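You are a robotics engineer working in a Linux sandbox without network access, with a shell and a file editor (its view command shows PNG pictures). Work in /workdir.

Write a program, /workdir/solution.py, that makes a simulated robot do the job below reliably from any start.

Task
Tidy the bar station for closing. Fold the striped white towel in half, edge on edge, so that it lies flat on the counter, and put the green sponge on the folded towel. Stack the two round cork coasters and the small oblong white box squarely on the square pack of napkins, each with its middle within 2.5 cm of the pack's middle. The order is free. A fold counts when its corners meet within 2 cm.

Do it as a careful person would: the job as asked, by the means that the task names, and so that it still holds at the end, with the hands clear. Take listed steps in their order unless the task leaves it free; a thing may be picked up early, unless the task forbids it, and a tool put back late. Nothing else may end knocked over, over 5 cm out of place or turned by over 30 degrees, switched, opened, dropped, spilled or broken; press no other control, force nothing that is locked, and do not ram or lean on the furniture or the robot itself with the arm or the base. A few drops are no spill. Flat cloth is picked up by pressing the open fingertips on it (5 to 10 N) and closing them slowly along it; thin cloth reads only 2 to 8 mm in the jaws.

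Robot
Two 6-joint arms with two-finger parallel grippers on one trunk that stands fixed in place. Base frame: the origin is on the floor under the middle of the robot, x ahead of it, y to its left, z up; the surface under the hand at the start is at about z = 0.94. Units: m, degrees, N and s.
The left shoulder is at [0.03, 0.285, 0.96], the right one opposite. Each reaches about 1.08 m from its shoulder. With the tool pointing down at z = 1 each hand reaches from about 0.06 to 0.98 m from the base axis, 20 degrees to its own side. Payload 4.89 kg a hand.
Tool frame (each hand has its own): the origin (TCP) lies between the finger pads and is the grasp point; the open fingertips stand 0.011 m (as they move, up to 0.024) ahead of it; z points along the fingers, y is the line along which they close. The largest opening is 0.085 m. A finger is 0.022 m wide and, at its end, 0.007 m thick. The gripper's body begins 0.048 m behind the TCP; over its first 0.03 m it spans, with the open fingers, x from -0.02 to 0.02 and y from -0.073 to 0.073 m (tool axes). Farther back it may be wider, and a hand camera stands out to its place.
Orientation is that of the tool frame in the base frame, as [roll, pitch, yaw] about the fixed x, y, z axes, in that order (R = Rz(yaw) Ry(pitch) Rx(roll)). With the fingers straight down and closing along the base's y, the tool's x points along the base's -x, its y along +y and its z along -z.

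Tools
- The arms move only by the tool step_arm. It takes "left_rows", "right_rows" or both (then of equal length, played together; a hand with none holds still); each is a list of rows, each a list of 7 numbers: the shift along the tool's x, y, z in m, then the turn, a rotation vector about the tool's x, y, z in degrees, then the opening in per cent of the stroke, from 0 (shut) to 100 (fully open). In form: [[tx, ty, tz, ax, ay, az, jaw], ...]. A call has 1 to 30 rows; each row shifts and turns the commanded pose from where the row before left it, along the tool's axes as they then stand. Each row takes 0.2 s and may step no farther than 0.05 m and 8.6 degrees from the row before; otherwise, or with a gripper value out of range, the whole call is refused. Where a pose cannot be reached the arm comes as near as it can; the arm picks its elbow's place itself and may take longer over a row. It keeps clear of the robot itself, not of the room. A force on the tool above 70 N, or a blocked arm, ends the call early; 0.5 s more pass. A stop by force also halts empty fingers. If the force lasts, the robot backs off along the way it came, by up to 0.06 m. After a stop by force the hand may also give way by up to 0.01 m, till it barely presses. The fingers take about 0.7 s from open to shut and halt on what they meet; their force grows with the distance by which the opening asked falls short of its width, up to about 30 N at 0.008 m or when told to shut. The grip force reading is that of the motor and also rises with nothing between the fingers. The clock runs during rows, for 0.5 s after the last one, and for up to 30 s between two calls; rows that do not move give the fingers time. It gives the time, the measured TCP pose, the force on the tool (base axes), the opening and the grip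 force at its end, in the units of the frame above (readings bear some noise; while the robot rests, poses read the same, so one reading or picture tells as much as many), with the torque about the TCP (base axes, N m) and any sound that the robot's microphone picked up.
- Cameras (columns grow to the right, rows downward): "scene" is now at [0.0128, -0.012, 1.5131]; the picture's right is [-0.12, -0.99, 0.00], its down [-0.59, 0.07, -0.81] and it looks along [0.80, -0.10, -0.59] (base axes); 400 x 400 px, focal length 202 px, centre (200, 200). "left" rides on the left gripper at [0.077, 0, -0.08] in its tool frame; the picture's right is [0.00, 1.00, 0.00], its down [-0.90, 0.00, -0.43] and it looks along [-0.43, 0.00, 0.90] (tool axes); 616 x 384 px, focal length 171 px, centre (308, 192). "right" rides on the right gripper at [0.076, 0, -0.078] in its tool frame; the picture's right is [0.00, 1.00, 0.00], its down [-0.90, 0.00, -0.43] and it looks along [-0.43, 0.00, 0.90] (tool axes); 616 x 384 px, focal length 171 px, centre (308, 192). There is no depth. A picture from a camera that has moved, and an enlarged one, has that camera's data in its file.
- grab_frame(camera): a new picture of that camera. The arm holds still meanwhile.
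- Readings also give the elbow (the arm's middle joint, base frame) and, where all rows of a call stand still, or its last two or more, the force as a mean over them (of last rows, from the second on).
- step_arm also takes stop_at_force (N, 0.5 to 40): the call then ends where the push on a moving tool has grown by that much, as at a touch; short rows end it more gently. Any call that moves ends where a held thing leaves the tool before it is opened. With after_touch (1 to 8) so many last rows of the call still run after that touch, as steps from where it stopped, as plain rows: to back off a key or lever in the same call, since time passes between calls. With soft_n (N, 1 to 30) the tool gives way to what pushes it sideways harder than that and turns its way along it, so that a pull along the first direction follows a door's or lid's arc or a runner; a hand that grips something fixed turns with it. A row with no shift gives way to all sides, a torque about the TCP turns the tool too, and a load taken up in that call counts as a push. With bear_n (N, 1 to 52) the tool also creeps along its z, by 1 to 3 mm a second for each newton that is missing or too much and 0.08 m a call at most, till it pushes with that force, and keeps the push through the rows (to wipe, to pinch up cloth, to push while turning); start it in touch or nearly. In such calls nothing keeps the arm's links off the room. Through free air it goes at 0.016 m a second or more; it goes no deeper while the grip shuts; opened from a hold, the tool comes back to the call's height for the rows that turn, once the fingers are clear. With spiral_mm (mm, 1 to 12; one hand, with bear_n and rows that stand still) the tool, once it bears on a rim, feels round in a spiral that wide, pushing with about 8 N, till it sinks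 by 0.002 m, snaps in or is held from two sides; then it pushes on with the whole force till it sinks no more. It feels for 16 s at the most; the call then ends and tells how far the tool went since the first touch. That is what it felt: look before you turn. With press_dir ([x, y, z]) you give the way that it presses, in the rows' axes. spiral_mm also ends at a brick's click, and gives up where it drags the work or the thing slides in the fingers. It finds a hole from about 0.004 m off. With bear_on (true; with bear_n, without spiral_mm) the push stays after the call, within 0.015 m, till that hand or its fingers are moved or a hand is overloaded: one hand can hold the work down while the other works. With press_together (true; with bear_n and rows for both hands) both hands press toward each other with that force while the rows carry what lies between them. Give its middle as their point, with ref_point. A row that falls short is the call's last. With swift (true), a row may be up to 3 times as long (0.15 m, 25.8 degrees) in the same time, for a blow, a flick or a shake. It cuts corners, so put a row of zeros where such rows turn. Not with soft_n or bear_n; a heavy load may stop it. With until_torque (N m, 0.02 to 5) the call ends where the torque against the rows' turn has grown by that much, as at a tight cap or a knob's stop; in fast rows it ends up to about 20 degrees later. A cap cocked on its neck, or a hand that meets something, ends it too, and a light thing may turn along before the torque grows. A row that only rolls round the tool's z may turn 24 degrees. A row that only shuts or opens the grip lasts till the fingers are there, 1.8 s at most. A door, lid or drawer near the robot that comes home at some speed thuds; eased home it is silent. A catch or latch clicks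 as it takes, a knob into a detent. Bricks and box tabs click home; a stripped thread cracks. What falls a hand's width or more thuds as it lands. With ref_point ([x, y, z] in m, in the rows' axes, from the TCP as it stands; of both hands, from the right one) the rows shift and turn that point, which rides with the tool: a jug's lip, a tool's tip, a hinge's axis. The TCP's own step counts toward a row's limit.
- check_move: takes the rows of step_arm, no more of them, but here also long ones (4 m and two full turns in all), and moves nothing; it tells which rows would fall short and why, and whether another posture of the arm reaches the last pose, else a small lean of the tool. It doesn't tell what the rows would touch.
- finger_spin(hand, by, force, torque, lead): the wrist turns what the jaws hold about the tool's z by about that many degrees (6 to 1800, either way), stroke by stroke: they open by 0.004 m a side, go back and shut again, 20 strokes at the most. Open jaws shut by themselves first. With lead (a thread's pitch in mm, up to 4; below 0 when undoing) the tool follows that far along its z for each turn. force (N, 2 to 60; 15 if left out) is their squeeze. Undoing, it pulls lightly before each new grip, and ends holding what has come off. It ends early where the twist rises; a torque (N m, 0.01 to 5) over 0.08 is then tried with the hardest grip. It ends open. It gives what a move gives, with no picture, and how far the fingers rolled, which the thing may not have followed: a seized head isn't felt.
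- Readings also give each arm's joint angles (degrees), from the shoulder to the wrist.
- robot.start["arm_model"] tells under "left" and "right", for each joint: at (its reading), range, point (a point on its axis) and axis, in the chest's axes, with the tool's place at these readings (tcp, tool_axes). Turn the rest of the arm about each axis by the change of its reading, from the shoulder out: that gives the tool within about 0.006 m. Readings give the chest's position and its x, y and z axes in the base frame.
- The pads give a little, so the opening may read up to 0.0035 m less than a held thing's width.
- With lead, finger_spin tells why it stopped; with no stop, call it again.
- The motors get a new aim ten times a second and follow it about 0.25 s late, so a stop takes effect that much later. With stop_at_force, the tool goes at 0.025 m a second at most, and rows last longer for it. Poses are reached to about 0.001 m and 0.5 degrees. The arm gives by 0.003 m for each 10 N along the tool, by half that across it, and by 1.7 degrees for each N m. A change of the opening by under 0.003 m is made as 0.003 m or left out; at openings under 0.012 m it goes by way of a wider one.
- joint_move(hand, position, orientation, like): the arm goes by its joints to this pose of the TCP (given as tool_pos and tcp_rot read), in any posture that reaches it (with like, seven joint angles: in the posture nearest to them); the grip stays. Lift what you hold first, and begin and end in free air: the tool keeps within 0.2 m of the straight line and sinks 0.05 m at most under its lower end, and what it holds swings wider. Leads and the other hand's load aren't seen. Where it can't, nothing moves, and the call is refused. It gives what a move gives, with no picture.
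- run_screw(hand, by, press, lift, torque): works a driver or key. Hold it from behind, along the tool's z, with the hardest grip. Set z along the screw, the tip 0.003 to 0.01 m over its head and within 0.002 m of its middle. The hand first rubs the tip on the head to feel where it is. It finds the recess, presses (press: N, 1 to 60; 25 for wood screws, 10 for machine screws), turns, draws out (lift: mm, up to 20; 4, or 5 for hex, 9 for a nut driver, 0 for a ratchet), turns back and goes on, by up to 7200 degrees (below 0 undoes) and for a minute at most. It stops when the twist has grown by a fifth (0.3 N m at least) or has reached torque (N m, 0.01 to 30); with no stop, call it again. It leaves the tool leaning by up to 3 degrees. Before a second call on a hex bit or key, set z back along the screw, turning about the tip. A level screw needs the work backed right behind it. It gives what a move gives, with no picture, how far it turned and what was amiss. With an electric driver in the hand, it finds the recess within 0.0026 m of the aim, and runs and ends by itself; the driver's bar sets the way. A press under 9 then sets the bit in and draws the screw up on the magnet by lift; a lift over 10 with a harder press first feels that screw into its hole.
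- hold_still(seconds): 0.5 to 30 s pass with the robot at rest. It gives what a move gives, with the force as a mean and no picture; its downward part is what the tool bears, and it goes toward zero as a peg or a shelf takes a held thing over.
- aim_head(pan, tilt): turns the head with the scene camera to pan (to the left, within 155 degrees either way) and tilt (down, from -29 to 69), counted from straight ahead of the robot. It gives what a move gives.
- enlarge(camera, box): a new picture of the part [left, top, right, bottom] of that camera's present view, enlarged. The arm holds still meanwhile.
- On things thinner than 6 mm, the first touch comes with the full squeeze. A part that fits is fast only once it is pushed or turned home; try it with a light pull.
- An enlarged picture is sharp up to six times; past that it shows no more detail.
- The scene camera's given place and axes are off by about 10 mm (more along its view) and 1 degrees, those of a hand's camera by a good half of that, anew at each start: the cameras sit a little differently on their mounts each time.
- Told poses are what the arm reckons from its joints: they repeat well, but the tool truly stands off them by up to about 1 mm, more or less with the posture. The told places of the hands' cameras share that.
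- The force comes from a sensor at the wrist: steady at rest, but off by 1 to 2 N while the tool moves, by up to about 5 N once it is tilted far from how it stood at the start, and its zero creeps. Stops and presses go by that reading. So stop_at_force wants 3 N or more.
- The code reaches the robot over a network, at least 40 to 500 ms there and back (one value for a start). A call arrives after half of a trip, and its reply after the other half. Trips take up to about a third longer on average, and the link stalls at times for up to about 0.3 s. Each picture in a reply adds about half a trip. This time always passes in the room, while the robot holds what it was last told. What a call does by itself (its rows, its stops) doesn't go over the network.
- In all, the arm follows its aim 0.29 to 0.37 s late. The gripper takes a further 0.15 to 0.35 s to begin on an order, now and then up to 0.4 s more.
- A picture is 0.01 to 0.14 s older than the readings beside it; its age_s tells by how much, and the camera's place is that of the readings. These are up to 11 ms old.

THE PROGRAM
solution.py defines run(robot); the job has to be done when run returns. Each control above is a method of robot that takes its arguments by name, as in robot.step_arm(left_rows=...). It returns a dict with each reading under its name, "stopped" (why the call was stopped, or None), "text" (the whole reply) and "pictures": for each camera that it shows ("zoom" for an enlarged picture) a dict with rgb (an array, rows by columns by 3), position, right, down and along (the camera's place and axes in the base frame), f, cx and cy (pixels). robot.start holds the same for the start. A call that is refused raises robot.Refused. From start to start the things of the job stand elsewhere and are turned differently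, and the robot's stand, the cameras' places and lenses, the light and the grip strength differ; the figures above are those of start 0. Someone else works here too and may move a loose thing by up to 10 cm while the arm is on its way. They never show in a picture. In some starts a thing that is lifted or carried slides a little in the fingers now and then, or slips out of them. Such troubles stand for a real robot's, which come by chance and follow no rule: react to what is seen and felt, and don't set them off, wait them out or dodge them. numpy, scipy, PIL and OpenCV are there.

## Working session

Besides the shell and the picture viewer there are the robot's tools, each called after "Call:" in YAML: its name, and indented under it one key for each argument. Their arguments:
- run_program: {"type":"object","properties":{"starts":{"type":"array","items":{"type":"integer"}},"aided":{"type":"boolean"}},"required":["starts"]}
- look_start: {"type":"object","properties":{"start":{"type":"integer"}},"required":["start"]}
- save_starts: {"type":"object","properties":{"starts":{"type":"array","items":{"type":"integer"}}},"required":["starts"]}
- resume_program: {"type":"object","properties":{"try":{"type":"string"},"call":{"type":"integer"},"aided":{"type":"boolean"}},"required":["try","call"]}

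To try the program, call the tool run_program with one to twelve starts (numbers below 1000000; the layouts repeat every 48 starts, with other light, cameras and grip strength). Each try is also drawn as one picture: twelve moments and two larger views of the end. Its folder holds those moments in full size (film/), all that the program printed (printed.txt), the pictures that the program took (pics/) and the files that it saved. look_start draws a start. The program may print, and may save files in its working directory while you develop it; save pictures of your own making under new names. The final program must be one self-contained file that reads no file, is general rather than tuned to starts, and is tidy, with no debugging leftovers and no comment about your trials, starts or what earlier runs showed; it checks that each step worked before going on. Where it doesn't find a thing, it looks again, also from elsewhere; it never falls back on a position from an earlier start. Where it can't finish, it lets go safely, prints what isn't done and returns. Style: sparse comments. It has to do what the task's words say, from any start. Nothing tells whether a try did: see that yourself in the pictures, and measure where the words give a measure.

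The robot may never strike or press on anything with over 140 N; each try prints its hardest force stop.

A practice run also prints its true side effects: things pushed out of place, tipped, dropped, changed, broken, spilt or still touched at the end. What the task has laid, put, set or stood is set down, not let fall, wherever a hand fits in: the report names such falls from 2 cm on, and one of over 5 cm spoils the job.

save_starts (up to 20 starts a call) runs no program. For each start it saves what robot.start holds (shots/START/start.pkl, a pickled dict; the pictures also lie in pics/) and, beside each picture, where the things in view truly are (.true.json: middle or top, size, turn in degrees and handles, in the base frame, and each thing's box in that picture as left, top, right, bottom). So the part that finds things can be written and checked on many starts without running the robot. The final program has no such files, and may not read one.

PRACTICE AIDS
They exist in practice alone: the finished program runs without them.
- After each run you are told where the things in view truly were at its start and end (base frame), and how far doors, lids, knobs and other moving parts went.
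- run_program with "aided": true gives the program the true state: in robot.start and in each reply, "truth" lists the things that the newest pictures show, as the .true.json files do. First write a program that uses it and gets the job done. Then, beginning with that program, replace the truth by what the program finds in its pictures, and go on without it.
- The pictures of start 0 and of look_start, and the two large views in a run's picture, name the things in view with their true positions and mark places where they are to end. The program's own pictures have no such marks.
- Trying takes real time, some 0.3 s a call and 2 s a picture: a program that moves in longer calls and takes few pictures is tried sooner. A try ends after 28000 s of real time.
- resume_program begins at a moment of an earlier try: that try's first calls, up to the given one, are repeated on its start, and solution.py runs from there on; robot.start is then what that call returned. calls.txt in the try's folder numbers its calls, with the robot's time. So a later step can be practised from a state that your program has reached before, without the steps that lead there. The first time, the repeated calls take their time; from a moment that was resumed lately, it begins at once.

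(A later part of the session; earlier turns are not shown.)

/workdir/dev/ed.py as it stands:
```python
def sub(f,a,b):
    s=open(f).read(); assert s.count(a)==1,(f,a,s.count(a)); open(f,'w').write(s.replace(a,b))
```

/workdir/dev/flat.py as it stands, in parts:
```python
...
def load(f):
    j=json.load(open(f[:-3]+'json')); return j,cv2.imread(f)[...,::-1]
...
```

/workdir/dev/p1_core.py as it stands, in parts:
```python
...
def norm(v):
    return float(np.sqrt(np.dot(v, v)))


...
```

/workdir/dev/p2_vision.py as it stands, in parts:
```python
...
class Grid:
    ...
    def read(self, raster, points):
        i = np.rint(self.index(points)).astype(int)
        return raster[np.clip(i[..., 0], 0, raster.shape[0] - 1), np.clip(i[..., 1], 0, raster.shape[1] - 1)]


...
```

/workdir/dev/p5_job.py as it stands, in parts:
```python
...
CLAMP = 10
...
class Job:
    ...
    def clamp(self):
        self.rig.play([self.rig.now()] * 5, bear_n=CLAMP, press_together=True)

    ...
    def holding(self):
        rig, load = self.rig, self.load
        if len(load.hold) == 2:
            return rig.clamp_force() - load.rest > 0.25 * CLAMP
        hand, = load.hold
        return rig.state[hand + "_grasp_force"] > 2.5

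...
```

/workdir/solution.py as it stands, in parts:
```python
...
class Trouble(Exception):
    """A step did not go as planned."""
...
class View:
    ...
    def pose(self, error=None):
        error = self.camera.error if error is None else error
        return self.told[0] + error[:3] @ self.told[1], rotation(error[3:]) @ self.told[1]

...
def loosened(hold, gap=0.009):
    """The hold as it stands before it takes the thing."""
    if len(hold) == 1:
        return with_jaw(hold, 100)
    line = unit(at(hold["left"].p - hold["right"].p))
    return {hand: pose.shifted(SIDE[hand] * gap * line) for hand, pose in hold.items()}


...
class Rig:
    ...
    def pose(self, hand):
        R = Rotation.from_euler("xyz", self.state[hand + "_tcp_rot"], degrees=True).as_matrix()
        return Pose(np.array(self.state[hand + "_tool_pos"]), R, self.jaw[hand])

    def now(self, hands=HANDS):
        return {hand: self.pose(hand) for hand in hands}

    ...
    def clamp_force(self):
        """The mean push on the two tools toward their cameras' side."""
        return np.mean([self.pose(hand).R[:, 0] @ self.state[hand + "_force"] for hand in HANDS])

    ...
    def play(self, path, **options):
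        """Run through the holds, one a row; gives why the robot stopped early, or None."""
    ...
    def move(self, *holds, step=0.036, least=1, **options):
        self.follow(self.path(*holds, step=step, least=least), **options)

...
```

```bash
cd /workdir/dev; cat p5_job.py
```

```text
# ---------------------------------------------------------------- the job

NAMES = {"first coaster": "coaster", "second coaster": "coaster", "pack": "pack", "box": "box", "sponge": "sponge"}
# Stations of the left hand as (place, yaw, forward lean); the right hand mirrors them.
SWEEPS = ((((0.5, 0.22, 1.22), 0, 0), ((0.62, 0.24, 1.2), -90, 0), ((0.81, 0.2, 1.14), -60, 22), ((0.75, 0.24, 1.18), 0, 12),
           ((0.62, 0.17, 1.18), 75, 0)),
          (((0.48, 0.32, 1.2), -45, 0), ((0.7, 0.14, 1.14), -20, 5), ((0.9, 0.26, 1.12), -90, 30), ((0.86, 0.14, 1.12), -80, 28)))
SEEN, SURE = 0.46, 0.6
CLAMP = 10
CLOTH = 0.0008


@dataclass
class Load:
    """A thing in the hands, as it and they stood when it was taken, and the clamp force read before that."""
    name: str
    thing: Thing
    hold: dict
    rest: float


class Job:
    def __init__(self, robot):
        self.rig = Rig(robot)
        self.scene, self.things = None, {}
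        self.corners, self.whole_towel = None, None
        self.stack, self.load = ["pack"], None
        self.false_alarm = False

    # ------------------------------------------------------------ looking

    def sweep(self, stations):
        views = []
        for (x, y, z), yaw, lean in stations:
            self.rig.travel({hand: Pose(np.array([x, SIDE[hand] * y, z]), attitude(SIDE[hand] * yaw, (lean, 0))) for hand in HANDS})
            views += self.rig.look()
        return views

    def overlook(self, xy):
        """Views of a place from both hands, well above it."""
        hold = {}
        for hand in HANDS:
            place = np.clip(xy, (0.42, -0.3), (1.05, 0.3)) + (0, SIDE[hand] * 0.13)
            lean = np.interp(norm(place - self.rig.arms[hand].base[:2]), (0.72, 1.02), (0, 33))
            hold[hand] = Pose(at(place - (0.23 * np.tan(np.radians(lean)), 0), COUNTER + 0.23), attitude(-90 * SIDE[hand], (lean, 0)))
        self.rig.travel(self.rig.within(hold))
        return self.rig.look()

    def see_towel(self, views, expected=None):
        others = [thing for thing in self.things.values() if thing.kind not in ("towel", "sponge")]
        outline = cloth_outline(views, others, expected)
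        if outline is None:
            return False
        centre, size, yaw = cv2.minAreaRect(outline.astype(np.float32))
        self.things["towel"] = Thing("towel", np.array(centre), yaw, size=(*size, 0.006))
        self.corners = quadrangle(outline)
        return True

    def identify(self, views, reach, least):
        """Name the best supported finds that do not overlap; gives them with their single fits."""
        self.things.clear()
        allowed = self.things["towel"].outside(AREA.xy) > 0.015 if self.see_towel(views) else np.ones(AREA.xy.shape[:2], bool)
        finds = [refine(views, guess, reach) for kind in SIZE for guess in candidates(views, kind, COUNTER, allowed)]
        marks = []
        for thing, support, fits in sorted(finds, key=lambda find: -find[1]):
            names = [name for name, kind in NAMES.items() if kind == thing.kind and name not in self.things]
            if names and support > least and all(other.outside(thing.xy) > 0.02 for other, _ in marks):
                self.things[names[0]] = thing
                marks.append((thing, fits))
        return marks

    def survey(self):
        cameras, views = list(self.rig.cameras.values()), []
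        for stations in SWEEPS:
            views += self.sweep(stations)
            for camera in cameras:
                camera.balance([view for view in views if view.camera is camera])
            marks = self.identify(views, 0.018, 0.42)
            calibrate(marks, cameras)
            calibrate([(thing, refine(views, thing, 0.014)[2]) for thing, _ in marks], cameras)
            if len(self.identify(views, 0.009, SEEN)) == len(NAMES) and self.see_towel(views):
                self.whole_towel = np.prod(self.things["towel"].size[:2])
                self.scene = Scene(self.rig.arms, self.things, clutter_map(views, self.things.values()))
                return
        raise Trouble("not found: " + ", ".join(name for name in ("towel", *NAMES) if name not in self.things))

    def guesses(self, name, views, radius, any_level):
        """Places where the views may show the thing, on its own level or on any that it can lie on."""
        thing = self.things[name]
        distance = np.linalg.norm(AREA.xy - thing.xy, axis=-1)
        levels = [(thing.foot, distance < (0.04 if thing.kind == "box" and self.aloft(name) else radius))]
        if any_level and name != "pack":
            bases = [self.things[base] for base in ("towel", self.stack[-1]) if base != name]
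            levels += [(base.top, (distance < radius) & (base.outside(AREA.xy) < 0)) for base in bases]
            levels += [(COUNTER, distance < radius)] * (thing.foot > COUNTER + 0.002)
        for foot, allowed in levels:
            for other in self.scene.others(name):
                if other.top > foot + 0.002:
                    allowed &= other.outside(AREA.xy) > 0.015 * (other.kind != "towel")
            if allowed.any():
                yield from candidates(views, thing.kind, foot, allowed)[:3]

    def aloft(self, name):
        return self.things[name].foot > COUNTER + 0.03

    def spot(self, name, views, radius=0.13, any_level=False):
        """Update the thing's place from these views; tells whether they show it."""
        thing = self.things[name]
        found, support, _ = refine(views, thing, 0.012)
        if support < SURE or norm(found.xy - thing.xy) > 0.007:
            finds = [(found, support)] + [refine(views, guess, 0.008)[:2] for guess in self.guesses(name, views, radius, any_level)]
            found, support = max(finds, key=lambda find: find[1] - 0.5 * min(norm(find[0].xy - thing.xy), 0.1))
        if support < SEEN:
            return False
        found = refine(views, found, 0.004)[0]
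        self.things[name] = replace(found, yaw=thing.yaw + wrap(found.yaw - thing.yaw, 90 if thing.kind == "pack" else 180))
        if name in self.stack[1:]:
            shift = found.xy - thing.xy
            if self.aloft(name) and norm(shift) > 0.03:
                self.things.update({below: replace(self.things[below], xy=self.things[below].xy + shift) for below in self.stack[:-1]})
            elif not self.stacked(name, 0.021):
                self.stack.remove(name)
        return True

    def stacked(self, name, tolerance):
        return self.aloft(name) and norm(self.things[name].xy - self.things["pack"].xy) < tolerance

    def find(self, name, hands=()):
        """Look for the thing from where the hands are, then from above, then all over the counter."""
        if hands and self.spot(name, self.rig.look(hands)):
            return
        views = self.overlook(self.things[name].xy)
        if self.spot(name, views, 0.2, True):
            return
        for stations in SWEEPS:
            views += self.sweep(stations)
            if self.spot(name, views, 2, True):
                return
        raise Trouble(f"the {name} is not to be found")

    # ------------------------------------------------------------ the towel

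    def find_towel(self):
        for _ in range(3):
            before = self.things["towel"].xy
            if not self.see_towel(self.overlook(before)) and not self.see_towel(self.sweep(SWEEPS[0])):
                raise Trouble("the towel is not to be found")
            if norm(self.things["towel"].xy - before) < 0.03:
                return

    def towel_share(self):
        """How much of its first area the towel covers."""
        return np.prod(self.things["towel"].size[:2]) / self.whole_towel

    def hover_over_towel(self, hold):
        """Go above the hold; tells whether the towel still lies as it was seen."""
        before = self.corners
        self.rig.travel(above(hold))
        if self.see_towel(self.rig.look(), self.things["towel"]):
            if np.linalg.norm(before[:, None] - self.corners, axis=-1).min(axis=1).max() < 0.012:
                return True
        self.find_towel()
        return False

    def fold(self):
        for _ in range(8):
            if self.towel_share() < 0.75:
                return
            if hindrance := self.scene.hindrance(self.corners):
                self.bring(*hindrance, ())
            pull = self.scene.pull_plan(self.corners)
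            if not self.hover_over_towel(pull[0] if pull else self.scene.pinch_plan(self.corners)):
                continue
            if pull:
                self.drag(*pull)
            else:
                way = self.scene.lay_plan(self.corners)
                self.pinch(self.scene.pinch_plan(self.corners))
                self.lay(way)
            self.find_towel()
        raise Trouble("the towel would not fold")

    def press_on_cloth(self, hold):
        self.rig.move(backed(hold, 0.05), shifted(hold, 0.02 * UP), step=0.02)
        if self.rig.touch_down(hold, 0.004) > 0.012:
            raise Trouble("something lies on the towel")
        self.rig.play([self.rig.now(hold)] * 3, bear_n=7)

    def drag(self, hold, shift):
        rig = self.rig
        self.press_on_cloth(hold)
        rig.play(rig.path(shifted(rig.now(hold), at(shift)), step=0.012), bear_n=6)
        self.things["towel"] = replace(self.things["towel"], xy=self.things["towel"].xy + shift)
        rig.move(backed(rig.now(hold), 0.06), step=0.02)

    def pinch(self, hold):
        rig = self.rig
        self.press_on_cloth(hold)
        rig.play(rig.path(with_jaw(rig.now(), 0), least=7) + [with_jaw(rig.now(), 0)], bear_n=7)
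        rig.move(backed(rig.now(), 0.025), step=0.008)
        self.check_pinch()

    def check_pinch(self):
        if min(map(self.rig.width, HANDS)) < CLOTH:
            raise Trouble("the towel is not in the fingers")

    def draw(self, *holds):
        """Move the hanging towel. A spare pleat that drops out stops the robot, though the towel is still held."""
        rig = self.rig
        path = [rig.within(hold) for hold in rig.path(*holds, step=0.015)]
        for _ in range(3):
            with suppress(Trouble):
                return rig.follow(path)
            self.check_pinch()
            if "left the tool" not in (rig.state["stopped"] or ""):
                break
            path = path[np.argmin([rig.miss(hold) for hold in path]):]
        raise Trouble("the towel could not be laid down")

    def lay(self, way):
        rig = self.rig
        self.draw(way[0])
        self.check_pinch()
        self.draw(*way[1:])
        rig.grip(HANDS, 30)
        self.things["towel"] = replace(self.things["towel"], xy=np.mean([way[k][hand].p[:2] for k in (0, -1) for hand in HANDS], axis=0))
        rig.move(backed(rig.now(), 0.045), step=0.015)
        self.pat(shifted(way[-1], -0.007 * UP))

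    def pat(self, ends):
        """Pat the fold down with shut fingers, at its ends and nearer its middle."""
        self.rig.grip(HANDS, 0)
        for hold in (ends, loosened(ends, -0.055)):
            self.rig.move(shifted(hold, 0.035 * UP), hold, hold, shifted(hold, 0.035 * UP), step=0.012)

    # ------------------------------------------------------------ carrying and pushing

    def bring(self, name, goals, base):
        """Take the thing to one of the goals, by pushes or by a halt on the way where the reach demands it."""
        just_found = False
        for _ in range(14):
            thing = self.things[name]
            plan = self.scene.carrier(name, goals, base)
            direct = plan(thing.xy, FAIR)
            carry = direct or self.scene.relay(name, goals, base)
            push = None if carry else self.scene.push_plan(name, plan)
            if not carry and not push and not (carry := (direct := plan(thing.xy))):
                raise Trouble(f"there is no way to take the {name}")
            hold = shifted(push[0], -PUSH_GAP * at(push[1])) if push else carry[1]
            try:
                self.rig.travel(above(hold if push else loosened(hold)))
                if not self.spot(name, self.rig.look(hold)) and not just_found:
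                    self.find(name)
                    just_found = True
                    continue
                just_found, seen = False, self.things[name]
                hold, moved = carried(hold, thing, seen), norm(seen.xy - thing.xy)
                if moved > 0.015 or abs(seen.yaw - thing.yaw) > 10:
                    continue
                if moved > 0.003 and not np.isfinite(self.scene.cost(hold if push else loosened(hold), ())):
                    continue
                if push:
                    self.push(name, hold, *push[1:])
                else:
                    self.carry(name, hold, carry[2], bool(direct) and base == self.stack)
                    if direct:
                        return
            except Trouble:
                self.scene.barred.append(hold)
                raise
        raise Trouble(f"the {name} would not come to its place")

    def descend(self, hold, clear=0.0):
        self.rig.move(backed(hold, 0.05), least=4)
        if self.rig.feel(shifted(hold, clear * UP)) > 0.003:
            raise Trouble("the fingers met something on their way down")

    def withdraw(self, hands):
        now = self.rig.now(hands)
        self.rig.move(backed(now, 0.025), backed(now, 0.05), above(now), step=0.018)

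    def push(self, name, hold, way, length):
        self.descend(hold)
        end = shifted(hold, at((length + PUSH_GAP) * way))
        self.rig.play(self.rig.path(end, step=0.005), stop_at_force=12)
        self.things[name] = replace(self.things[name], xy=self.things[name].xy + (length - self.rig.miss(end)) * way)
        self.rig.move(shifted(self.rig.now(hold), at(-0.003 * way)), least=2)
        self.withdraw(hold)
        self.find(name, hold)

    def take(self, name, hold):
        rig, thing = self.rig, self.things[name]
        if thing.kind == "coaster":
            self.descend(loosened(hold), 0.003)
            rest = rig.clamp_force()
            if rig.touch_down(loosened(hold), 0.002) > 0.003:
                raise Trouble("the fingers met something on their way down")
            rig.move(loosened(rig.now(), -0.008), least=3)
            self.clamp()
        else:
            self.descend(loosened(hold))
            hand, = hold
            rig.grip(hold, hold[hand].jaw - 10, 6)
            thing, rest = aligned(thing, hold), 0
        self.load = Load(name, thing, rig.now(hold), rest)
        self.check_hold()

    def clamp(self):
        self.rig.play([self.rig.now()] * 5, bear_n=CLAMP, press_together=True)

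    def held(self):
        """The load where it is now."""
        return borne(self.load.hold, self.load.thing, self.rig.now(self.load.hold))

    def holding(self):
        rig, load = self.rig, self.load
        if len(load.hold) == 2:
            return rig.clamp_force() - load.rest > 0.25 * CLAMP
        hand, = load.hold
        return rig.state[hand + "_grasp_force"] > 2.5

    def check_hold(self):
        rig, clamped = self.rig, len(self.load.hold) == 2
        if clamped and not self.holding():
            rig.move(loosened(rig.now(), -0.002))
        if not self.holding():
            raise Trouble(f"the {self.load.name} is not in the fingers")
        if clamped and rig.clamp_force() - self.load.rest < 0.8 * CLAMP:
            self.clamp()

    def ferry(self, goal):
        """Move the load, low over what stands between, to above the goal. A clamp slackens on the way, so it goes in legs."""
        rig, start, hands = self.rig, self.held(), self.load.hold
        shift, turn = goal.xy - start.xy, self.scene.turn(rig.now(hands), start, goal)
        count = int(max(norm(shift) / 0.018, abs(turn) / (2 if len(hands) == 2 else 7))) + 1
        stages = [replace(start, xy=start.xy + t * shift, yaw=start.yaw + t * turn) for t in np.linspace(0, 1, count + 1)]
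        others, lift = self.scene.others(self.load.name), [shifted(rig.now(hands), 0.004 * UP)]
        for leg in np.array_split(stages, count // 6 + 1 if len(hands) == 2 else 1):
            holds = [self.scene.raised(carried(rig.now(hands), self.held(), stage), stage, others) for stage in leg]
            rig.follow(rig.path(*lift, *holds, step=0.02))
            self.check_hold()
            lift = []

    def set_down(self, goal):
        rig, hands = self.rig, self.load.hold
        for _ in range(3):
            rig.feel(shifted(rig.now(hands), UP * (goal.foot - 0.011 - self.held().foot)), 3 + len(hands) / 2)
            if self.held().foot < goal.foot + 0.008:
                break
        if not rig.state["stopped"] and goal.foot > COUNTER + 0.02:
            raise Trouble(f"nothing bears the {self.load.name}")
        if self.held().foot > goal.foot + 0.02:
            raise Trouble(f"something is in the way of the {self.load.name}")
        self.release(goal.foot)

    def release(self, foot):
        rig, hands, thing = self.rig, self.load.hold, self.held()
        self.things[self.load.name], self.load = replace(thing, foot=foot, yaw=thing.yaw * (len(hands) == 1)), None
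        if len(hands) == 2:
            rig.move(shifted(loosened(rig.now(), 0.003), 0.002 * UP), shifted(loosened(rig.now(), 0.011), 0.004 * UP), least=2)
        else:
            rig.grip(hands, 100)
        self.withdraw(hands)

    def put_back(self):
        self.ferry(self.load.thing)
        self.set_down(self.load.thing)

    def stack_has_moved(self):
        """Whether the pack fails to show under the load; after a false alarm it is trusted once."""
        if self.false_alarm:
            return False
        views = self.rig.look(self.load.hold)
        for view, cover in itertools.product(views, [self.held()] + [self.things[name] for name in self.stack[1:]]):
            view.hide_thing(cover)
        return wall_support(views, self.things["pack"]) < 0.47

    def carry(self, name, hold, goal, onto_stack):
        self.take(name, hold)
        self.ferry(goal)
        if onto_stack and self.stack_has_moved():
            top, before = self.stack[-1], self.things[self.stack[-1]].xy
            self.put_back()
            self.find(top)
            self.false_alarm = norm(self.things[top].xy - before) < 0.008
        else:
            self.set_down(goal)
            self.false_alarm = False
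        self.find(name, hold)

    # ------------------------------------------------------------ the sponge and the stack

    def sponge_on_towel(self):
        return self.towel_share() < 0.75 and self.things["towel"].outside(self.things["sponge"].xy) < -0.045

    def lay_sponge(self):
        for _ in range(3):
            if self.towel_share() >= 0.75 or self.sponge_on_towel():
                return
            towel = self.things["towel"]
            yaw = towel.yaw + 90 * (towel.size[1] > towel.size[0])
            goals = [(abs(wrap(turn, 180)) / 100, Thing("sponge", towel.xy, yaw + turn, towel.top)) for turn in range(-180, 180, 15)]
            self.bring("sponge", goals, ["towel"])
        raise Trouble("the sponge would not stay on the towel")

    def unstacked(self):
        return [name for name in NAMES if name != "sponge" and name not in self.stack]

    def stack_goals(self, name):
        pack, foot = self.things["pack"], self.things[self.stack[-1]].top
        if name == "box":
            return [((skew / 12) ** 2, Thing("box", pack.xy, pack.yaw + side + skew, foot))
                    for skew in (0, 8, -8, 16, -16) for side in (0, 90, 180, 270)]
        return [(0, Thing("coaster", pack.xy, turn, foot)) for turn in sorted(range(-50, 51, 10), key=abs)]

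    def pile(self):
        for _ in range(9):
            if not self.unstacked():
                return
            if not any(map(self.aloft, self.unstacked())):
                self.find(self.stack[-1])
            name = min(self.unstacked(), key=lambda n: (not self.aloft(n), n == "box", norm(self.things[n].xy - self.things["pack"].xy)))
            if not self.stacked(name, 0.015):
                self.bring(name, self.stack_goals(name), self.stack)
            if self.stacked(name, 0.015):
                self.stack.append(name)
        raise Trouble("the stack would not come together")

    # ------------------------------------------------------------ checks and recovery

    def review(self):
        """Look the whole counter over, so that what has left its place is known to be undone."""
        views, before = self.sweep(SWEEPS[0]), self.things["towel"].xy
        if self.see_towel(views) and norm(self.things["towel"].xy - before) > 0.02:
            self.find_towel()
        for name in ("sponge", self.stack[-1]):
            if not self.spot(name, views, 2, True):
                self.find(name)
        free = np.min([thing.outside(AREA.xy) for thing in self.things.values()], axis=0) > 0.035
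        for guess in candidates(views, "coaster", COUNTER, free):
            stray, support, _ = refine(views, guess, 0.008)
            if support > SURE and (coasters := [name for name in self.stack if NAMES[name] == "coaster"]):
                self.things[coasters[-1]] = stray
                self.stack.remove(coasters[-1])

    def undone(self):
        if not self.scene:
            return ["the things were not all found, so nothing was tidied"]
        return (["the towel is not folded edge on edge"] * int(not 0.44 < self.towel_share() < 0.61)
                + ["the sponge is not on the folded towel"] * int(not self.sponge_on_towel())
                + [f"the {name} is not on the pack of napkins" for name in self.unstacked()])

    def let_go(self):
        """Put down what is held, where it was taken, bring the hands up and see where it lies."""
        rig, load = self.rig, self.load
        if load and self.holding():
            with suppress(Trouble):
                self.put_back()
        if self.load:
            with suppress(Trouble):
                self.release(COUNTER)
        for hand in HANDS:
            if rig.jaw[hand] == 0 and rig.width(hand) > CLOTH:
                with suppress(Trouble):
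                    rig.feel({hand: rig.pose(hand).shifted(UP * (COUNTER + 0.015 - rig.pose(hand).lowest))})
                    rig.grip([hand], 30)
        if low := [hand for hand in HANDS if rig.pose(hand).lowest < COUNTER + 0.09]:
            with suppress(Trouble):
                self.withdraw(low)
        if load:
            with suppress(Trouble):
                self.find(load.name)

    def persist(self, step, tries):
        for _ in range(tries):
            try:
                return step()
            except Trouble as trouble:
                print("Trouble:", trouble)
                self.let_go()


def run(robot):
    job = Job(robot)
    job.persist(job.survey, 3)
    for _ in range(2):
        if job.scene and job.undone():
            for step in (job.fold, job.lay_sponge, job.pile, job.review):
                job.persist(step, 4)
    job.persist(lambda: job.rig.travel({}), 2)
    for words in job.undone():
        print("Not done:", words)
```

```bash
cd /workdir; for s in 231 192; do echo == $s; grep -n -B9 -A12 "TROUBLE in take the fingers met" runs/044_start$s/log.txt | cut -c1-230; done
```

```text
== 231
174-  #99 t=216 5s n=26 l[0.853,0.27,1.075] F[1.2,2.,-1.2] w85.2 g0 r[0.903,0.135,1.076] F[-0.9,-1.3,-0.1] w85.2 g0 
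175-spot second coaster
176-     refine coaster [0.919,0.219] r0.012 0.82 n2
177-     refine coaster [0.919,0.219] r0.004 0.82 n2
178-  -> True [0.919,0.219] yaw 0 foot 0.940 true [0.919, 0.219, 0.943] tilt 0 err 0.5
179-carry second coaster
180-take second coaster
181-  #102 t=218 2s n=5 l[0.853,0.271,1.] F[0.8,0.6,-1.7] w0.0 g31 r[0.902,0.137,1.] F[-0.8,-1.2,-0.5] w0.0 g25 
182-  #103 t=221 3s n=12 stop_at_force=4 l[0.875,0.278,0.977] F[1.5,0.8,-0.2] w0.0 g30 r[0.923,0.144,0.974] F[-0.9,-1.3,-0.7] w0.0 g25 STOP stopped in row 11 (left hand): the force on the tool changed by as much as was asked; the 
183:  TROUBLE in take the fingers met something on their way down
184-  TROUBLE in carry the fingers met something on their way down
185-  TROUBLE in bring the fingers met something on their way down
186-  TROUBLE in pile the fingers met something on their way down
187-let_go
188-  #104 t=224 3s n=10 l[0.844,0.267,1.089] F[1.3,1.,-0.6] w85.2 g0 r[0.893,0.133,1.087] F[-0.6,-1.6,-0.8] w85.2 g0 
189-pile
190-find first coaster
191-  #105 t=227 2s n=11 l[0.717,0.281,1.171] F[0.1,-0.5,-1.] w85.2 g0 r[0.686,0.02,1.171] F[-0.4,-0.5,-0.2] w85.2 g0 
192-spot first coaster
193-     refine coaster [0.717,0.15] r0.012 0.81 n2
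194-     refine coaster [0.717,0.15] r0.004 0.81 n2
195-  -> True [0.717,0.15] yaw 0 foot 0.980 true [0.717, 0.151, 0.983] tilt 0 err 0.9
== 192
298-     refine box [0.536,0.067] r0.008 0.10 n1
299-     refine box [0.569,0.007] r0.008 0.48 n1
300-     refine box [0.681,-0.059] r0.008 0.04 n1
301-     refine box [0.569,0.007] r0.004 0.49 n1
302-  -> True [0.569,0.007] yaw -0 foot 0.940 true [0.57, 0.008, 0.955] tilt 0 err 1.0
303-carry box
304-take box
305-  #149 t=307 2s n=5 l[0.569,0.008,1.014] F[-1.3,-0.8,-0.6] w85.2 g0 
306-  #150 t=310 2s n=13 stop_at_force=4 l[0.57,0.007,0.981] F[-0.7,-0.5,1.6] w85.2 g0 STOP stopped in row 11 (left hand): the force on the tool changed by as much as was asked; the 
307:  TROUBLE in take the fingers met something on their way down
308-  TROUBLE in carry the fingers met something on their way down
309-  TROUBLE in bring the fingers met something on their way down
310-  TROUBLE in pile the fingers met something on their way down
311-let_go
312-  #151 t=312 2s n=10 l[0.569,0.008,1.107] F[-0.9,-0.4,-0.6] w85.2 g0 
313-pile
314-find first coaster
315-  #152 t=316 3s n=17 l[0.556,0.304,1.169] F[-0.4,-1.3,0.1] w85.2 g0 r[0.557,0.044,1.17] F[1.1,-0.7,-0.3] w85.2 g0 
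316-  ** #153 cocktail pick box now at [0.548, -0.038, 0.955] tilt 0
317-spot first coaster
318-     refine coaster [0.557,0.174] r0.012 0.71 n2
319-     refine coaster [0.557,0.174] r0.004 0.71 n2
```

```bash
cd /workdir; for s in 203 231 192; do echo == $s; grep -n -E "\*\*|TROUBLE in take|^take |^spot|-> " runs/044_start$s/log.txt | cut -c1-160 | grep -B4 -A6 "TROUBLE in take"; done; sed -n 196,215p runs/044_start231/log.txt | cut -c1-200
```

```text
== 203
72:  -> True [0.706,-0.008] yaw 11 foot 0.940 true [0.706, -0.007, 0.96] tilt 0 err 1.0
75:spot first coaster
78:  -> True [0.57,-0.101] yaw 0 foot 0.940 true [0.571, -0.101, 0.943] tilt 0 err 0.8
80:take first coaster
85:  TROUBLE in take the fingers met something on their way down
94:  ** #57 coaster now at [0.602, -0.039, 0.943] tilt 0
95:spot pack
98:  -> True [0.706,-0.008] yaw 10 foot 0.940 true [0.706, -0.007, 0.96] tilt 0 err 1.1
101:spot first coaster
105:  -> True [0.601,-0.039] yaw 0 foot 0.940 true [0.602, -0.039, 0.943] tilt 0 err 1.5
107:spot first coaster
== 231
173:  -> True [0.919,0.218] yaw 0 foot 0.940 true [0.919, 0.219, 0.943] tilt 0 err 1.1
175:spot second coaster
178:  -> True [0.919,0.219] yaw 0 foot 0.940 true [0.919, 0.219, 0.943] tilt 0 err 0.5
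180:take second coaster
183:  TROUBLE in take the fingers met something on their way down
192:spot first coaster
195:  -> True [0.717,0.15] yaw 0 foot 0.980 true [0.717, 0.151, 0.983] tilt 0 err 0.9
198:spot second coaster
201:  -> True [0.919,0.218] yaw 0 foot 0.940 true [0.919, 0.219, 0.943] tilt 0 err 1.2
209:  ** #115 coaster now at [0.877, 0.176, 0.943] tilt 0
210:spot second coaster
== 192
293:  -> True [0.557,0.174] yaw 0 foot 0.986 true [0.557, 0.175, 0.983] tilt 0 err 1.0
296:spot box
302:  -> True [0.569,0.007] yaw -0 foot 0.940 true [0.57, 0.008, 0.955] tilt 0 err 1.0
304:take box
307:  TROUBLE in take the fingers met something on their way down
316:  ** #153 cocktail pick box now at [0.548, -0.038, 0.955] tilt 0
317:spot first coaster
320:  -> True [0.557,0.174] yaw 0 foot 0.986 true [0.557, 0.175, 0.983] tilt 0 err 0.9
323:spot box
329:  -> True [0.548,-0.036] yaw 3 foot 0.940 true [0.548, -0.038, 0.955] tilt 0 err 2.3
331:spot box
bring second coaster
  #108 t=233 4s n=18 l[0.949,0.255,1.09] F[0.3,0.4,-0.9] w85.2 g0 r[0.36,-0.399,1.201] F[-0.1,-0.2,-0.2] w85.2 g0 
spot second coaster
     refine coaster [0.919,0.218] r0.012 0.84 n1
     refine coaster [0.919,0.218] r0.004 0.84 n1
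  -> True [0.919,0.218] yaw 0 foot 0.940 true [0.919, 0.219, 0.943] tilt 0 err 1.2
push second coaster
  #110 t=235 1s n=5 l[0.95,0.252,1.014] F[0.6,0.4,0.] w0.0 g34 
  #111 t=238 3s n=13 stop_at_force=4 l[0.961,0.256,0.967] F[-0.2,0.6,0.5] w0.0 g34 
  #112 t=242 4s n=14 stop_at_force=12 l[0.915,0.209,0.967] F[0.6,1.1,0.3] w0.0 g34 
  #113 t=243 1s n=3 l[0.917,0.211,0.967] F[0.7,0.2,-0.4] w0.0 g33 
  #114 t=246 2s n=10 l[0.904,0.208,1.09] F[0.5,0.8,-1.1] w85.2 g0 
find second coaster
  ** #115 coaster now at [0.877, 0.176, 0.943] tilt 0
spot second coaster
     refine coaster [0.877,0.176] r0.012 0.84 n1
     refine coaster [0.877,0.176] r0.004 0.84 n1
  -> True [0.877,0.176] yaw 0 foot 0.940 true [0.877, 0.176, 0.943] tilt 0 err 0.6
  #116 t=251 4s n=23 l[0.831,0.239,1.082] F[0.7,1.2,-0.6] w85.2 g0 r[0.854,0.101,1.081] F[-0.5,-1.2,-0.6] w85.2 g0 
spot second coaster
```

```bash
cd /workdir/runs/042_start224; ls; ls pics | wc -l; cat printed.txt; grep -n "press_together" calls.txt | cut -c1-250 | head -20; sed -n 1,3p calls.txt | cut -c1-400
```

```text
calls.txt
film
film.png
pics
printed.txt
solution.py
718
scipy/ndimage/_measurements.py:1550: RuntimeWarning: invalid value encountered in scalar divide
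  results = [sum_labels(input * grids[dir].astype(float), labels, index) / normalizer
Trouble: the second coaster is not to be found
Trouble: the second coaster is not to be found
Trouble: the second coaster is not to be found
Trouble: the second coaster is not to be found
Trouble: the second coaster is not to be found
Trouble: the second coaster is not to be found
Trouble: the second coaster is not to be found
Trouble: the second coaster is not to be found
Trouble: the second coaster is not to be found
Trouble: the second coaster is not to be found
Trouble: the second coaster is not to be found
Trouble: the second coaster is not to be found
Trouble: the second coaster is not to be found
Not done: the first coaster is not on the pack of napkins
Not done: the second coaster is not on the pack of napkins
Not done: the box is not on the pack of napkins
1 1.9 s step_arm
2 2.0 s grab_frame
3 2.1 s grab_frame
```

```bash
cd /workdir; grep -n -A14 "^take first coaster" runs/044_start224/log.txt | cut -c1-220 | head -60; cat dev/inj.py; cat dev/build.sh
```

```text
136:take first coaster
137-  #74 t=145 2s n=5 l[0.526,-0.229,1.013] F[0.6,0.1,0.9] w0.0 g24 r[0.503,-0.37,1.014] F[0.6,0.1,0.5] w0.0 g20 
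138-  #75 t=148 4s n=12 stop_at_force=4 l[0.539,-0.231,0.969] F[0.3,0.6,1.2] w0.0 g24 r[0.514,-0.372,0.969] F[0.5,-0.7,0.] w0.0 g21 
139-  #76 t=149 1s n=2 stop_at_force=4 l[0.539,-0.232,0.964] F[0.2,0.2,3.1] w0.0 g23 
140-  #77 t=151 2s n=2 stop_at_force=4 r[0.515,-0.372,0.965] F[0.2,-0.7,1.2] w0.0 g21 STOP stopped in row 2 (right hand): the force on the tool changed by as much as was asked; the 
141-  #78 t=152 2s n=4 l[0.538,-0.24,0.964] F[0.2,0.4,0.] w0.0 g24 r[0.516,-0.364,0.965] F[0.1,-0.8,0.2] w0.0 g20 
142-  #79 t=154 3s n=5 bear_n=10 press_together=True l[0.538,-0.241,0.965] F[1.7,9.9,2.9] w0.0 g22 r[0.516,-0.362,0.965] F[-1.5,-9.,0.7] w0.0 g22 
143-holding
144-  -> True 8.9 [-100.   14.   -4.]
145-holding
146-  -> True 8.9 [-100.   14.   -4.]
147-ferry
148-  #80 t=156 5s n=10 l[0.6,-0.18,1.013] F[1.7,8.4,0.] w0.0 g22 r[0.578,-0.301,1.015] F[-1.8,-8.8,0.3] w0.0 g22 
149-holding
150-  -> True 8.2 [-100.   14.   -4.]

# ======== fault injection (development only)
import json
def which(robot):
    mine = np.array([t['centre'] for t in robot.start['truth'] if t['name'] in ('coaster', 'napkin pack')])
    def d(s):
        T = np.array([t['centre'] for c in ('scene', 'left', 'right') for t in json.load(open(f'/workdir/shots/{s}/pics/000_{c}.true.json'))['things'] if t['name'] in ('coaster', 'napkin pack')])
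        return np.linalg.norm(mine[:, None] - T, axis=-1).min(axis=1).sum()
    return min(range(48), key=d)
FAULT = []
def once(tag):
    if tag in FAULT:
        FAULT.remove(tag); L('!! INJECT', tag); return True
def _patch(cls, name):
    def deco(f):
        old = getattr(cls, name); setattr(cls, name, lambda self, *a, **k: f(old, self, *a, **k))
    return deco
@_patch(Job, 'ferry')
def _(old, self, goal):
    kind = self.load.thing.kind
    for tag, left in (('drop ', None), ('edge ', 0.06)):
        if once(tag + kind):
            here = self.held(); d = norm(goal.xy - here.xy); t = 0.5 if left is None else 1 - left / d
            old(self, replace(goal, xy=here.xy + t * (goal.xy - here.xy), yaw=here.yaw))
            if kind == 'coaster': self.rig.move(loosened(self.rig.now(), 0.004))
            else: self.rig.grip(self.load.hold, 85)
            raise Trouble('injected drop')
    if once('off ' + kind): goal = replace(goal, xy=goal.xy + ((0.016, 0.01) if kind != 'sponge' else (0.045, 0.0)))
    old(self, goal)
@_patch(Job, 'stack_has_moved')
def _(old, self):
    return False if any('off' in f for f in PLAN) else old(self)
@_patch(Job, 'stack_goals')
def _(old, self, name):
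    if once(f'belief {len(self.stack)}'):
        for n in self.stack: self.things[n] = replace(self.things[n], xy=self.things[n].xy + (-0.025, 0.025))
    return old(self, name)
@_patch(Job, 'pinch')
def _(old, self, hold):
    old(self, hold)
    if once('pinch'):
        self.rig.grip(['left'], 15); self.rig.grip(['left'], 0); raise Trouble('injected lost pinch')
@_patch(Job, 'lay')
def _(old, self, way):
    if once('hang'):
        self.rig.move(way[0], step=0.015); self.rig.grip(['left'], 15); self.rig.grip(['left'], 0); raise Trouble('injected lost hang')
    old(self, way)
PLANS = {31: ['drop box', 'drop sponge'], 32: ['off box', 'off sponge'], 35: ['off coaster'], 38: ['belief 1'], 40: ['belief 2', 'pinch'], 42: ['belief 3', 'pinch'],
         47: ['hang'], 2: ['edge coaster'], 3: ['edge box'], 4: ['drop coaster', 'edge sponge'], 5: ['edge coaster', 'drop box'], 6: ['edge box', 'drop sponge']}
PLAN = []
_run2 = run
def run(robot):
    PLAN[:] = FAULT[:] = PLANS.get(which(robot), []); print('faults', FAULT)
    _run2(robot)
#!/bin/bash
cd /workdir/dev; cat p1_core.py p2_vision.py p3_plan.py p4_rig.py p5_job.py "$@" > ../solution.py; python3 -m py_compile ../solution.py && wc -l ../solution.py
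```

```bash
cd /workdir/runs/042_start224; python3 - <<'E'
import json,glob,numpy as np
fs=sorted(glob.glob('pics/*.json'))
print(open(fs[30]).read()[:600])
for f in fs[:70]:
    j=json.load(open(f))
    print(f, np.round(j['position'],3), np.round(j['along'],2))
E
sed -n 60,125p calls.txt | tr '\n' ';'
```

```text
{"position": [0.4234, -0.2173, 1.3002], "right": [0.0011, 1.0, 0.0003], "down": [0.9041, -0.0011, 0.4273], "along": [0.4273, -0.0002, -0.9041], "f": 171.0, "cx": 308.0, "cy": 192.0, "age_s": 0.037}
pics/000_left.json [0.423 0.254 1.298] [ 0.43  0.   -0.9 ]
pics/000_right.json [ 0.379 -0.127  1.293] [ 0.43 -0.   -0.9 ]
pics/000_scene.json [1.400e-02 1.000e-03 1.515e+00] [ 0.82  0.01 -0.57]
pics/002_left.json [0.423 0.219 1.299] [ 0.43  0.   -0.9 ]
pics/003_right.json [ 0.422 -0.219  1.299] [ 0.43  0.   -0.9 ]
pics/006_left.json [0.62  0.317 1.279] [ 0.   -0.43 -0.9 ]
pics/007_right.json [ 0.619 -0.316  1.279] [ 0.    0.43 -0.9 ]
pics/009_left.json [0.744 0.266 1.2  ] [ 0.53 -0.37 -0.76]
pics/010_right.json [ 0.744 -0.266  1.198] [ 0.54  0.38 -0.76]
pics/013_left.json [0.658 0.24  1.241] [ 0.61 -0.01 -0.79]
pics/014_right.json [ 0.658 -0.239  1.242] [ 0.61 -0.   -0.79]
pics/016_left.json [0.6   0.094 1.26 ] [ 0.11  0.42 -0.9 ]
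pics/017_right.json [ 0.6   -0.094  1.26 ] [ 0.11 -0.41 -0.9 ]
pics/020_left.json [0.554 0.382 1.168] [-0.01 -0.43 -0.9 ]
pics/021_right.json [ 0.544 -0.023  1.168] [ 0.01  0.43 -0.9 ]
pics/041_left.json [0.529 0.385 1.248] [-0.   -0.43 -0.9 ]
pics/042_right.json [ 0.528 -0.028  1.248] [ 0.    0.43 -0.9 ]
pics/045_left.json [0.942 0.288 1.195] [ 0.08  0.18 -0.98]
pics/057_left.json [0.502 0.162 1.203] [ 0.    0.2  -0.98]
pics/060_left.json [0.796 0.246 1.248] [ 0.23 -0.43 -0.87]
pics/061_right.json [ 0.778 -0.167  1.245] [ 0.28  0.43 -0.86]
pics/063_left.json [0.608 0.035 1.162] [ 0.23 -0.47 -0.85]
pics/064_right.json [ 0.608 -0.266  1.162] [ 0.23  0.47 -0.85]
pics/080_left.json [0.855 0.168 1.092] [ 0.23 -0.48 -0.85]
pics/081_right.json [ 0.856 -0.09   1.089] [ 0.23  0.5  -0.84]
pics/086_left.json [0.834 0.174 1.206] [ 0.23 -0.48 -0.84]
pics/087_right.json [ 0.834 -0.099  1.205] [ 0.23  0.47 -0.85]
pics/089_left.json [0.798 0.246 1.248] [ 0.23 -0.43 -0.87]
pics/090_right.json [ 0.78  -0.167  1.245] [ 0.28  0.43 -0.86]
pics/093_left.json [0.424 0.22  1.3  ] [ 0.43 -0.   -0.9 ]
pics/094_right.json [ 0.423 -0.217  1.3  ] [ 0.43 -0.   -0.9 ]
pics/096_left.json [0.621 0.316 1.279] [-0.01 -0.43 -0.9 ]
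pics/097_right.json [ 0.618 -0.317  1.28 ] [ 0.    0.43 -0.9 ]
pics/099_left.json [0.744 0.265 1.2  ] [ 0.54 -0.37 -0.75]
pics/100_right.json [ 0.743 -0.265  1.199] [ 0.54  0.37 -0.75]
pics/103_left.json [0.659 0.24  1.242] [ 0.61  0.   -0.79]
pics/104_right.json [ 0.658 -0.239  1.242] [ 0.6  0.  -0.8]
pics/106_left.json [0.6   0.095 1.261] [ 0.11  0.41 -0.9 ]
pics/107_right.json [ 0.6   -0.094  1.258] [ 0.11 -0.42 -0.9 ]
pics/110_left.json [0.425 0.373 1.279] [ 0.3  -0.31 -0.9 ]
pics/111_right.json [ 0.425 -0.374  1.279] [ 0.3  0.3 -0.9]
pics/113_left.json [0.622 0.166 1.213] [ 0.48 -0.14 -0.87]
pics/114_right.json [ 0.62  -0.165  1.214] [ 0.48  0.15 -0.86]
pics/116_left.json [0.859 0.336 1.189] [ 0.46 -0.43 -0.78]
pics/117_right.json [ 0.858 -0.337  1.188] [ 0.45  0.43 -0.78]
pics/120_left.json [0.811 0.216 1.184] [ 0.49 -0.43 -0.76]
pics/121_right.json [ 0.811 -0.214  1.184] [ 0.49  0.42 -0.76]
pics/123_left.json [0.796 0.246 1.248] [ 0.23 -0.43 -0.87]
pics/124_right.json [ 0.78  -0.166  1.245] [ 0.28  0.43 -0.86]
pics/127_left.json [0.424 0.221 1.298] [ 0.43  0.   -0.9 ]
pics/128_right.json [ 0.423 -0.221  1.298] [ 0.43  0.   -0.9 ]
pics/130_left.json [0.62  0.316 1.28 ] [-0.   -0.43 -0.9 ]
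pics/131_right.json [ 0.619 -0.315  1.278] [-0.    0.43 -0.9 ]
pics/133_left.json [0.744 0.266 1.199] [ 0.54 -0.38 -0.75]
pics/134_right.json [ 0.743 -0.265  1.199] [ 0.54  0.37 -0.76]
pics/137_left.json [0.659 0.239 1.243] [ 0.61  0.   -0.8 ]
pics/138_right.json [ 0.658 -0.239  1.242] [ 0.61  0.01 -0.79]
pics/140_left.json [0.6   0.095 1.258] [ 0.11  0.42 -0.9 ]
pics/141_right.json [ 0.6   -0.094  1.259] [ 0.11 -0.42 -0.9 ]
pics/143_left.json [0.426 0.374 1.28 ] [ 0.31 -0.3  -0.9 ]
pics/144_right.json [ 0.425 -0.374  1.278] [ 0.31  0.31 -0.9 ]
pics/147_left.json [0.622 0.165 1.213] [ 0.48 -0.15 -0.87]
pics/148_right.json [ 0.62  -0.165  1.211] [ 0.48  0.15 -0.86]
pics/150_left.json [0.861 0.336 1.191] [ 0.45 -0.43 -0.78]
pics/151_right.json [ 0.859 -0.337  1.189] [ 0.45  0.43 -0.78]
pics/153_left.json [0.81  0.216 1.183] [ 0.49 -0.43 -0.76]
pics/154_right.json [ 0.809 -0.214  1.183] [ 0.49  0.42 -0.76]
pics/156_left.json [0.797 0.245 1.248] [ 0.23 -0.43 -0.87]
pics/158_right.json [ 0.78  -0.167  1.246] [ 0.28  0.43 -0.86]
pics/160_left.json [0.423 0.219 1.3  ] [ 0.43 -0.   -0.9 ]
60 124.3 s step_arm;61 126.4 s step_arm;62 128.3 s step_arm;63 130.1 s step_arm;64 130.1 s grab_frame;65 130.2 s grab_frame;66 132.0 s step_arm;67 133.7 s step_arm;68 136.4 s step_arm;69 136.5 s grab_frame;70 136.6 s grab_frame;71 138.7 s step_arm;72 138.7 s grab_frame;73 138.8 s grab_frame;74 143.3 s step_arm;75 143.4 s grab_frame;76 143.5 s grab_frame;77 147.2 s step_arm;78 147.3 s grab_frame;79 147.4 s grab_frame;80 150.1 s step_arm;81 150.2 s grab_frame;82 150.3 s grab_frame;83 153.4 s step_arm;84 153.5 s grab_frame;85 153.6 s grab_frame;86 157.1 s step_arm;87 157.2 s grab_frame;88 157.3 s grab_frame;89 163.8 s step_arm;90 163.9 s grab_frame;91 164.0 s grab_frame;92 167.1 s step_arm;93 167.2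 s grab_frame;94 167.3 s grab_frame;95 171.0 s step_arm;96 171.1 s grab_frame;97 171.2 s grab_frame;98 173.3 s step_arm;99 173.4 s grab_frame;100 173.5 s grab_frame;101 178.1 s step_arm;102 178.2 s grab_frame;103 178.3 s grab_frame;104 182.7 s step_arm;105 182.8 s grab_frame;106 182.9 s grab_frame;107 186.6 s step_arm;108 186.7 s grab_frame;109 186.8 s grab_frame;110 189.5 s step_arm;111 189.6 s grab_frame;112 189.7 s grab_frame;113 192.8 s step_arm;114 192.9 s grab_frame;115 193.0 s grab_frame;116 196.5 s step_arm;117 196.6 s grab_frame;118 196.7 s grab_frame;119 202.7 s step_arm;120 202.8 s grab_frame;121 202.9 s grab_frame;122 206.0 s step_arm;123 206.1 s grab_frame;124 206.2 s grab_frame;125 209.9 s step_arm;
```

```bash
cd /workdir/runs; python3 - <<'E'
import re,glob,numpy as np
out=[];later=[]
for f in sorted(glob.glob('0[234]*/log.txt')):
    L=open(f).read().split('\n')
    def pos(l):
        m=re.findall(r'[lr]\[([-0-9.,e ]+)\] F\[([-0-9.,e ]+)\]',l)
        if len(m)!=2: return None
        return [np.array(eval(a)) for a,b in m],[np.array(eval(b)) for a,b in m]
    for i,l in enumerate(L):
        if 'press_together' in l and i>6 and any(x.startswith('take') for x in L[i-7:i]):
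            a=pos(L[i-1]); b=pos(l)
            if a and b:
                s0=np.linalg.norm(a[0][0]-a[0][1]); s1=np.linalg.norm(b[0][0]-b[0][1])
                u=(a[0][0]-a[0][1])/s0
                f0=(a[1][0]-a[1][1])@u/2; f1=(b[1][0]-b[1][1])@u/2
                out.append((f,s0,s1,f0,f1))
                # later spans
                j=i+1; m=s1
                while j<len(L) and not L[j].startswith(('release','set_down')) and 'TROUBLE' not in L[j]:
                    c=pos(L[j])
                    if c: m=min(m,np.linalg.norm(c[0][0]-c[0][1]))
                    j+=1
                later.append(s1-m)
A=np.array([o[1:] for o in out]); print(len(A))
d=(A[:,0]-A[:,1])*1000
print('shrink in clamp',np.percentile(d,[0,1,5,50,95,99,100]).round(1))
print('span after',np.percentile(A[:,1]*1000,[0,1,5,50,95,99,100]).round(1))
print('force before',np.percentile(A[:,2],[0,1,5,50,95,99,100]).round(1))
print('force after',np.percentile(A[:,3],[0,1,5,50,95,99,100]).round(1))
print('later shrink',np.percentile(np.array(later)*1000,[0,1,5,50,95,99,100]).round(1))
for o,l in zip(out,later):
    if o[1]-o[2]>0.007 or l>0.005: print(o[0],np.round(o[1:],3),round(l,4))
E
```

```text
132
shrink in clamp [ 1.   1.4  2.   3.9  6.  22.8 26.3]
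span after [100.6 102.5 121.  122.5 123.7 124.  124.2]
force before [-0.5 -0.4 -0.3  0.8  2.8  3.2  3.9]
force after [ 0.4  0.5  8.5  9.9 11.  11.2 11.8]
later shrink [0.  0.  0.  0.  1.3 1.9 1.9]
026_start43/log.txt [0.127 0.101 0.507 0.501] 0.0
028_start19/log.txt [0.126 0.106 0.611 0.577] 0.0
028_start20/log.txt [0.125 0.101 0.1   0.45 ] 0.0
030_start31/log.txt [0.127 0.117 2.046 2.27 ] 0.0
```

```bash
cd /workdir/dev; cp ../solution.py old/dbg_044.py; python3 - <<'E'
from ed import sub
f='p5_job.py'
sub(f,'''            rig.move(loosened(rig.now(), -0.008), least=3)
            self.clamp()
''','''            rig.move(loosened(rig.now(), -0.0095), least=4)
''')
sub(f,'''    def clamp(self):
        self.rig.play([self.rig.now()] * 5, bear_n=CLAMP, press_together=True)

''','')
sub(f,'''            return rig.clamp_force() - load.rest > 0.25 * CLAMP
''','''            span = norm(rig.pose("left").p - rig.pose("right").p)
            return span > load.thing.size[0] + 0.015 and rig.clamp_force() - load.rest > 0.25 * CLAMP
''')
sub(f,'''        rig, clamped = self.rig, len(self.load.hold) == 2
        if clamped and not self.holding():
            rig.move(loosened(rig.now(), -0.002))
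        if not self.holding():
            raise Trouble(f"the {self.load.name} is not in the fingers")
        if clamped and rig.clamp_force() - self.load.rest < 0.8 * CLAMP:
            self.clamp()
''','''        rig, clamped = self.rig, len(self.load.hold) == 2
        if clamped and not self.holding():
            rig.move(loosened(rig.now(), -0.002))
        if clamped and self.holding() and rig.clamp_force() - self.load.rest < 0.8 * CLAMP:
            rig.play([rig.now()] * 5, bear_n=CLAMP, press_together=True)
        if not self.holding():
            raise Trouble(f"the {self.load.name} is not in the fingers")
''')
E
grep -n "clamp" dbg.py; ./build.sh dbg.py
```

```text
55:_wrap(Job, 'holding', lambda self, r: L('  ->', r, f"{self.rig.clamp_force() - self.load.rest:.1f}", [np.round(np.hstack(yaw_and_lean(p.R))) for p in self.load.hold.values()][0]))
1546 ../solution.py
```

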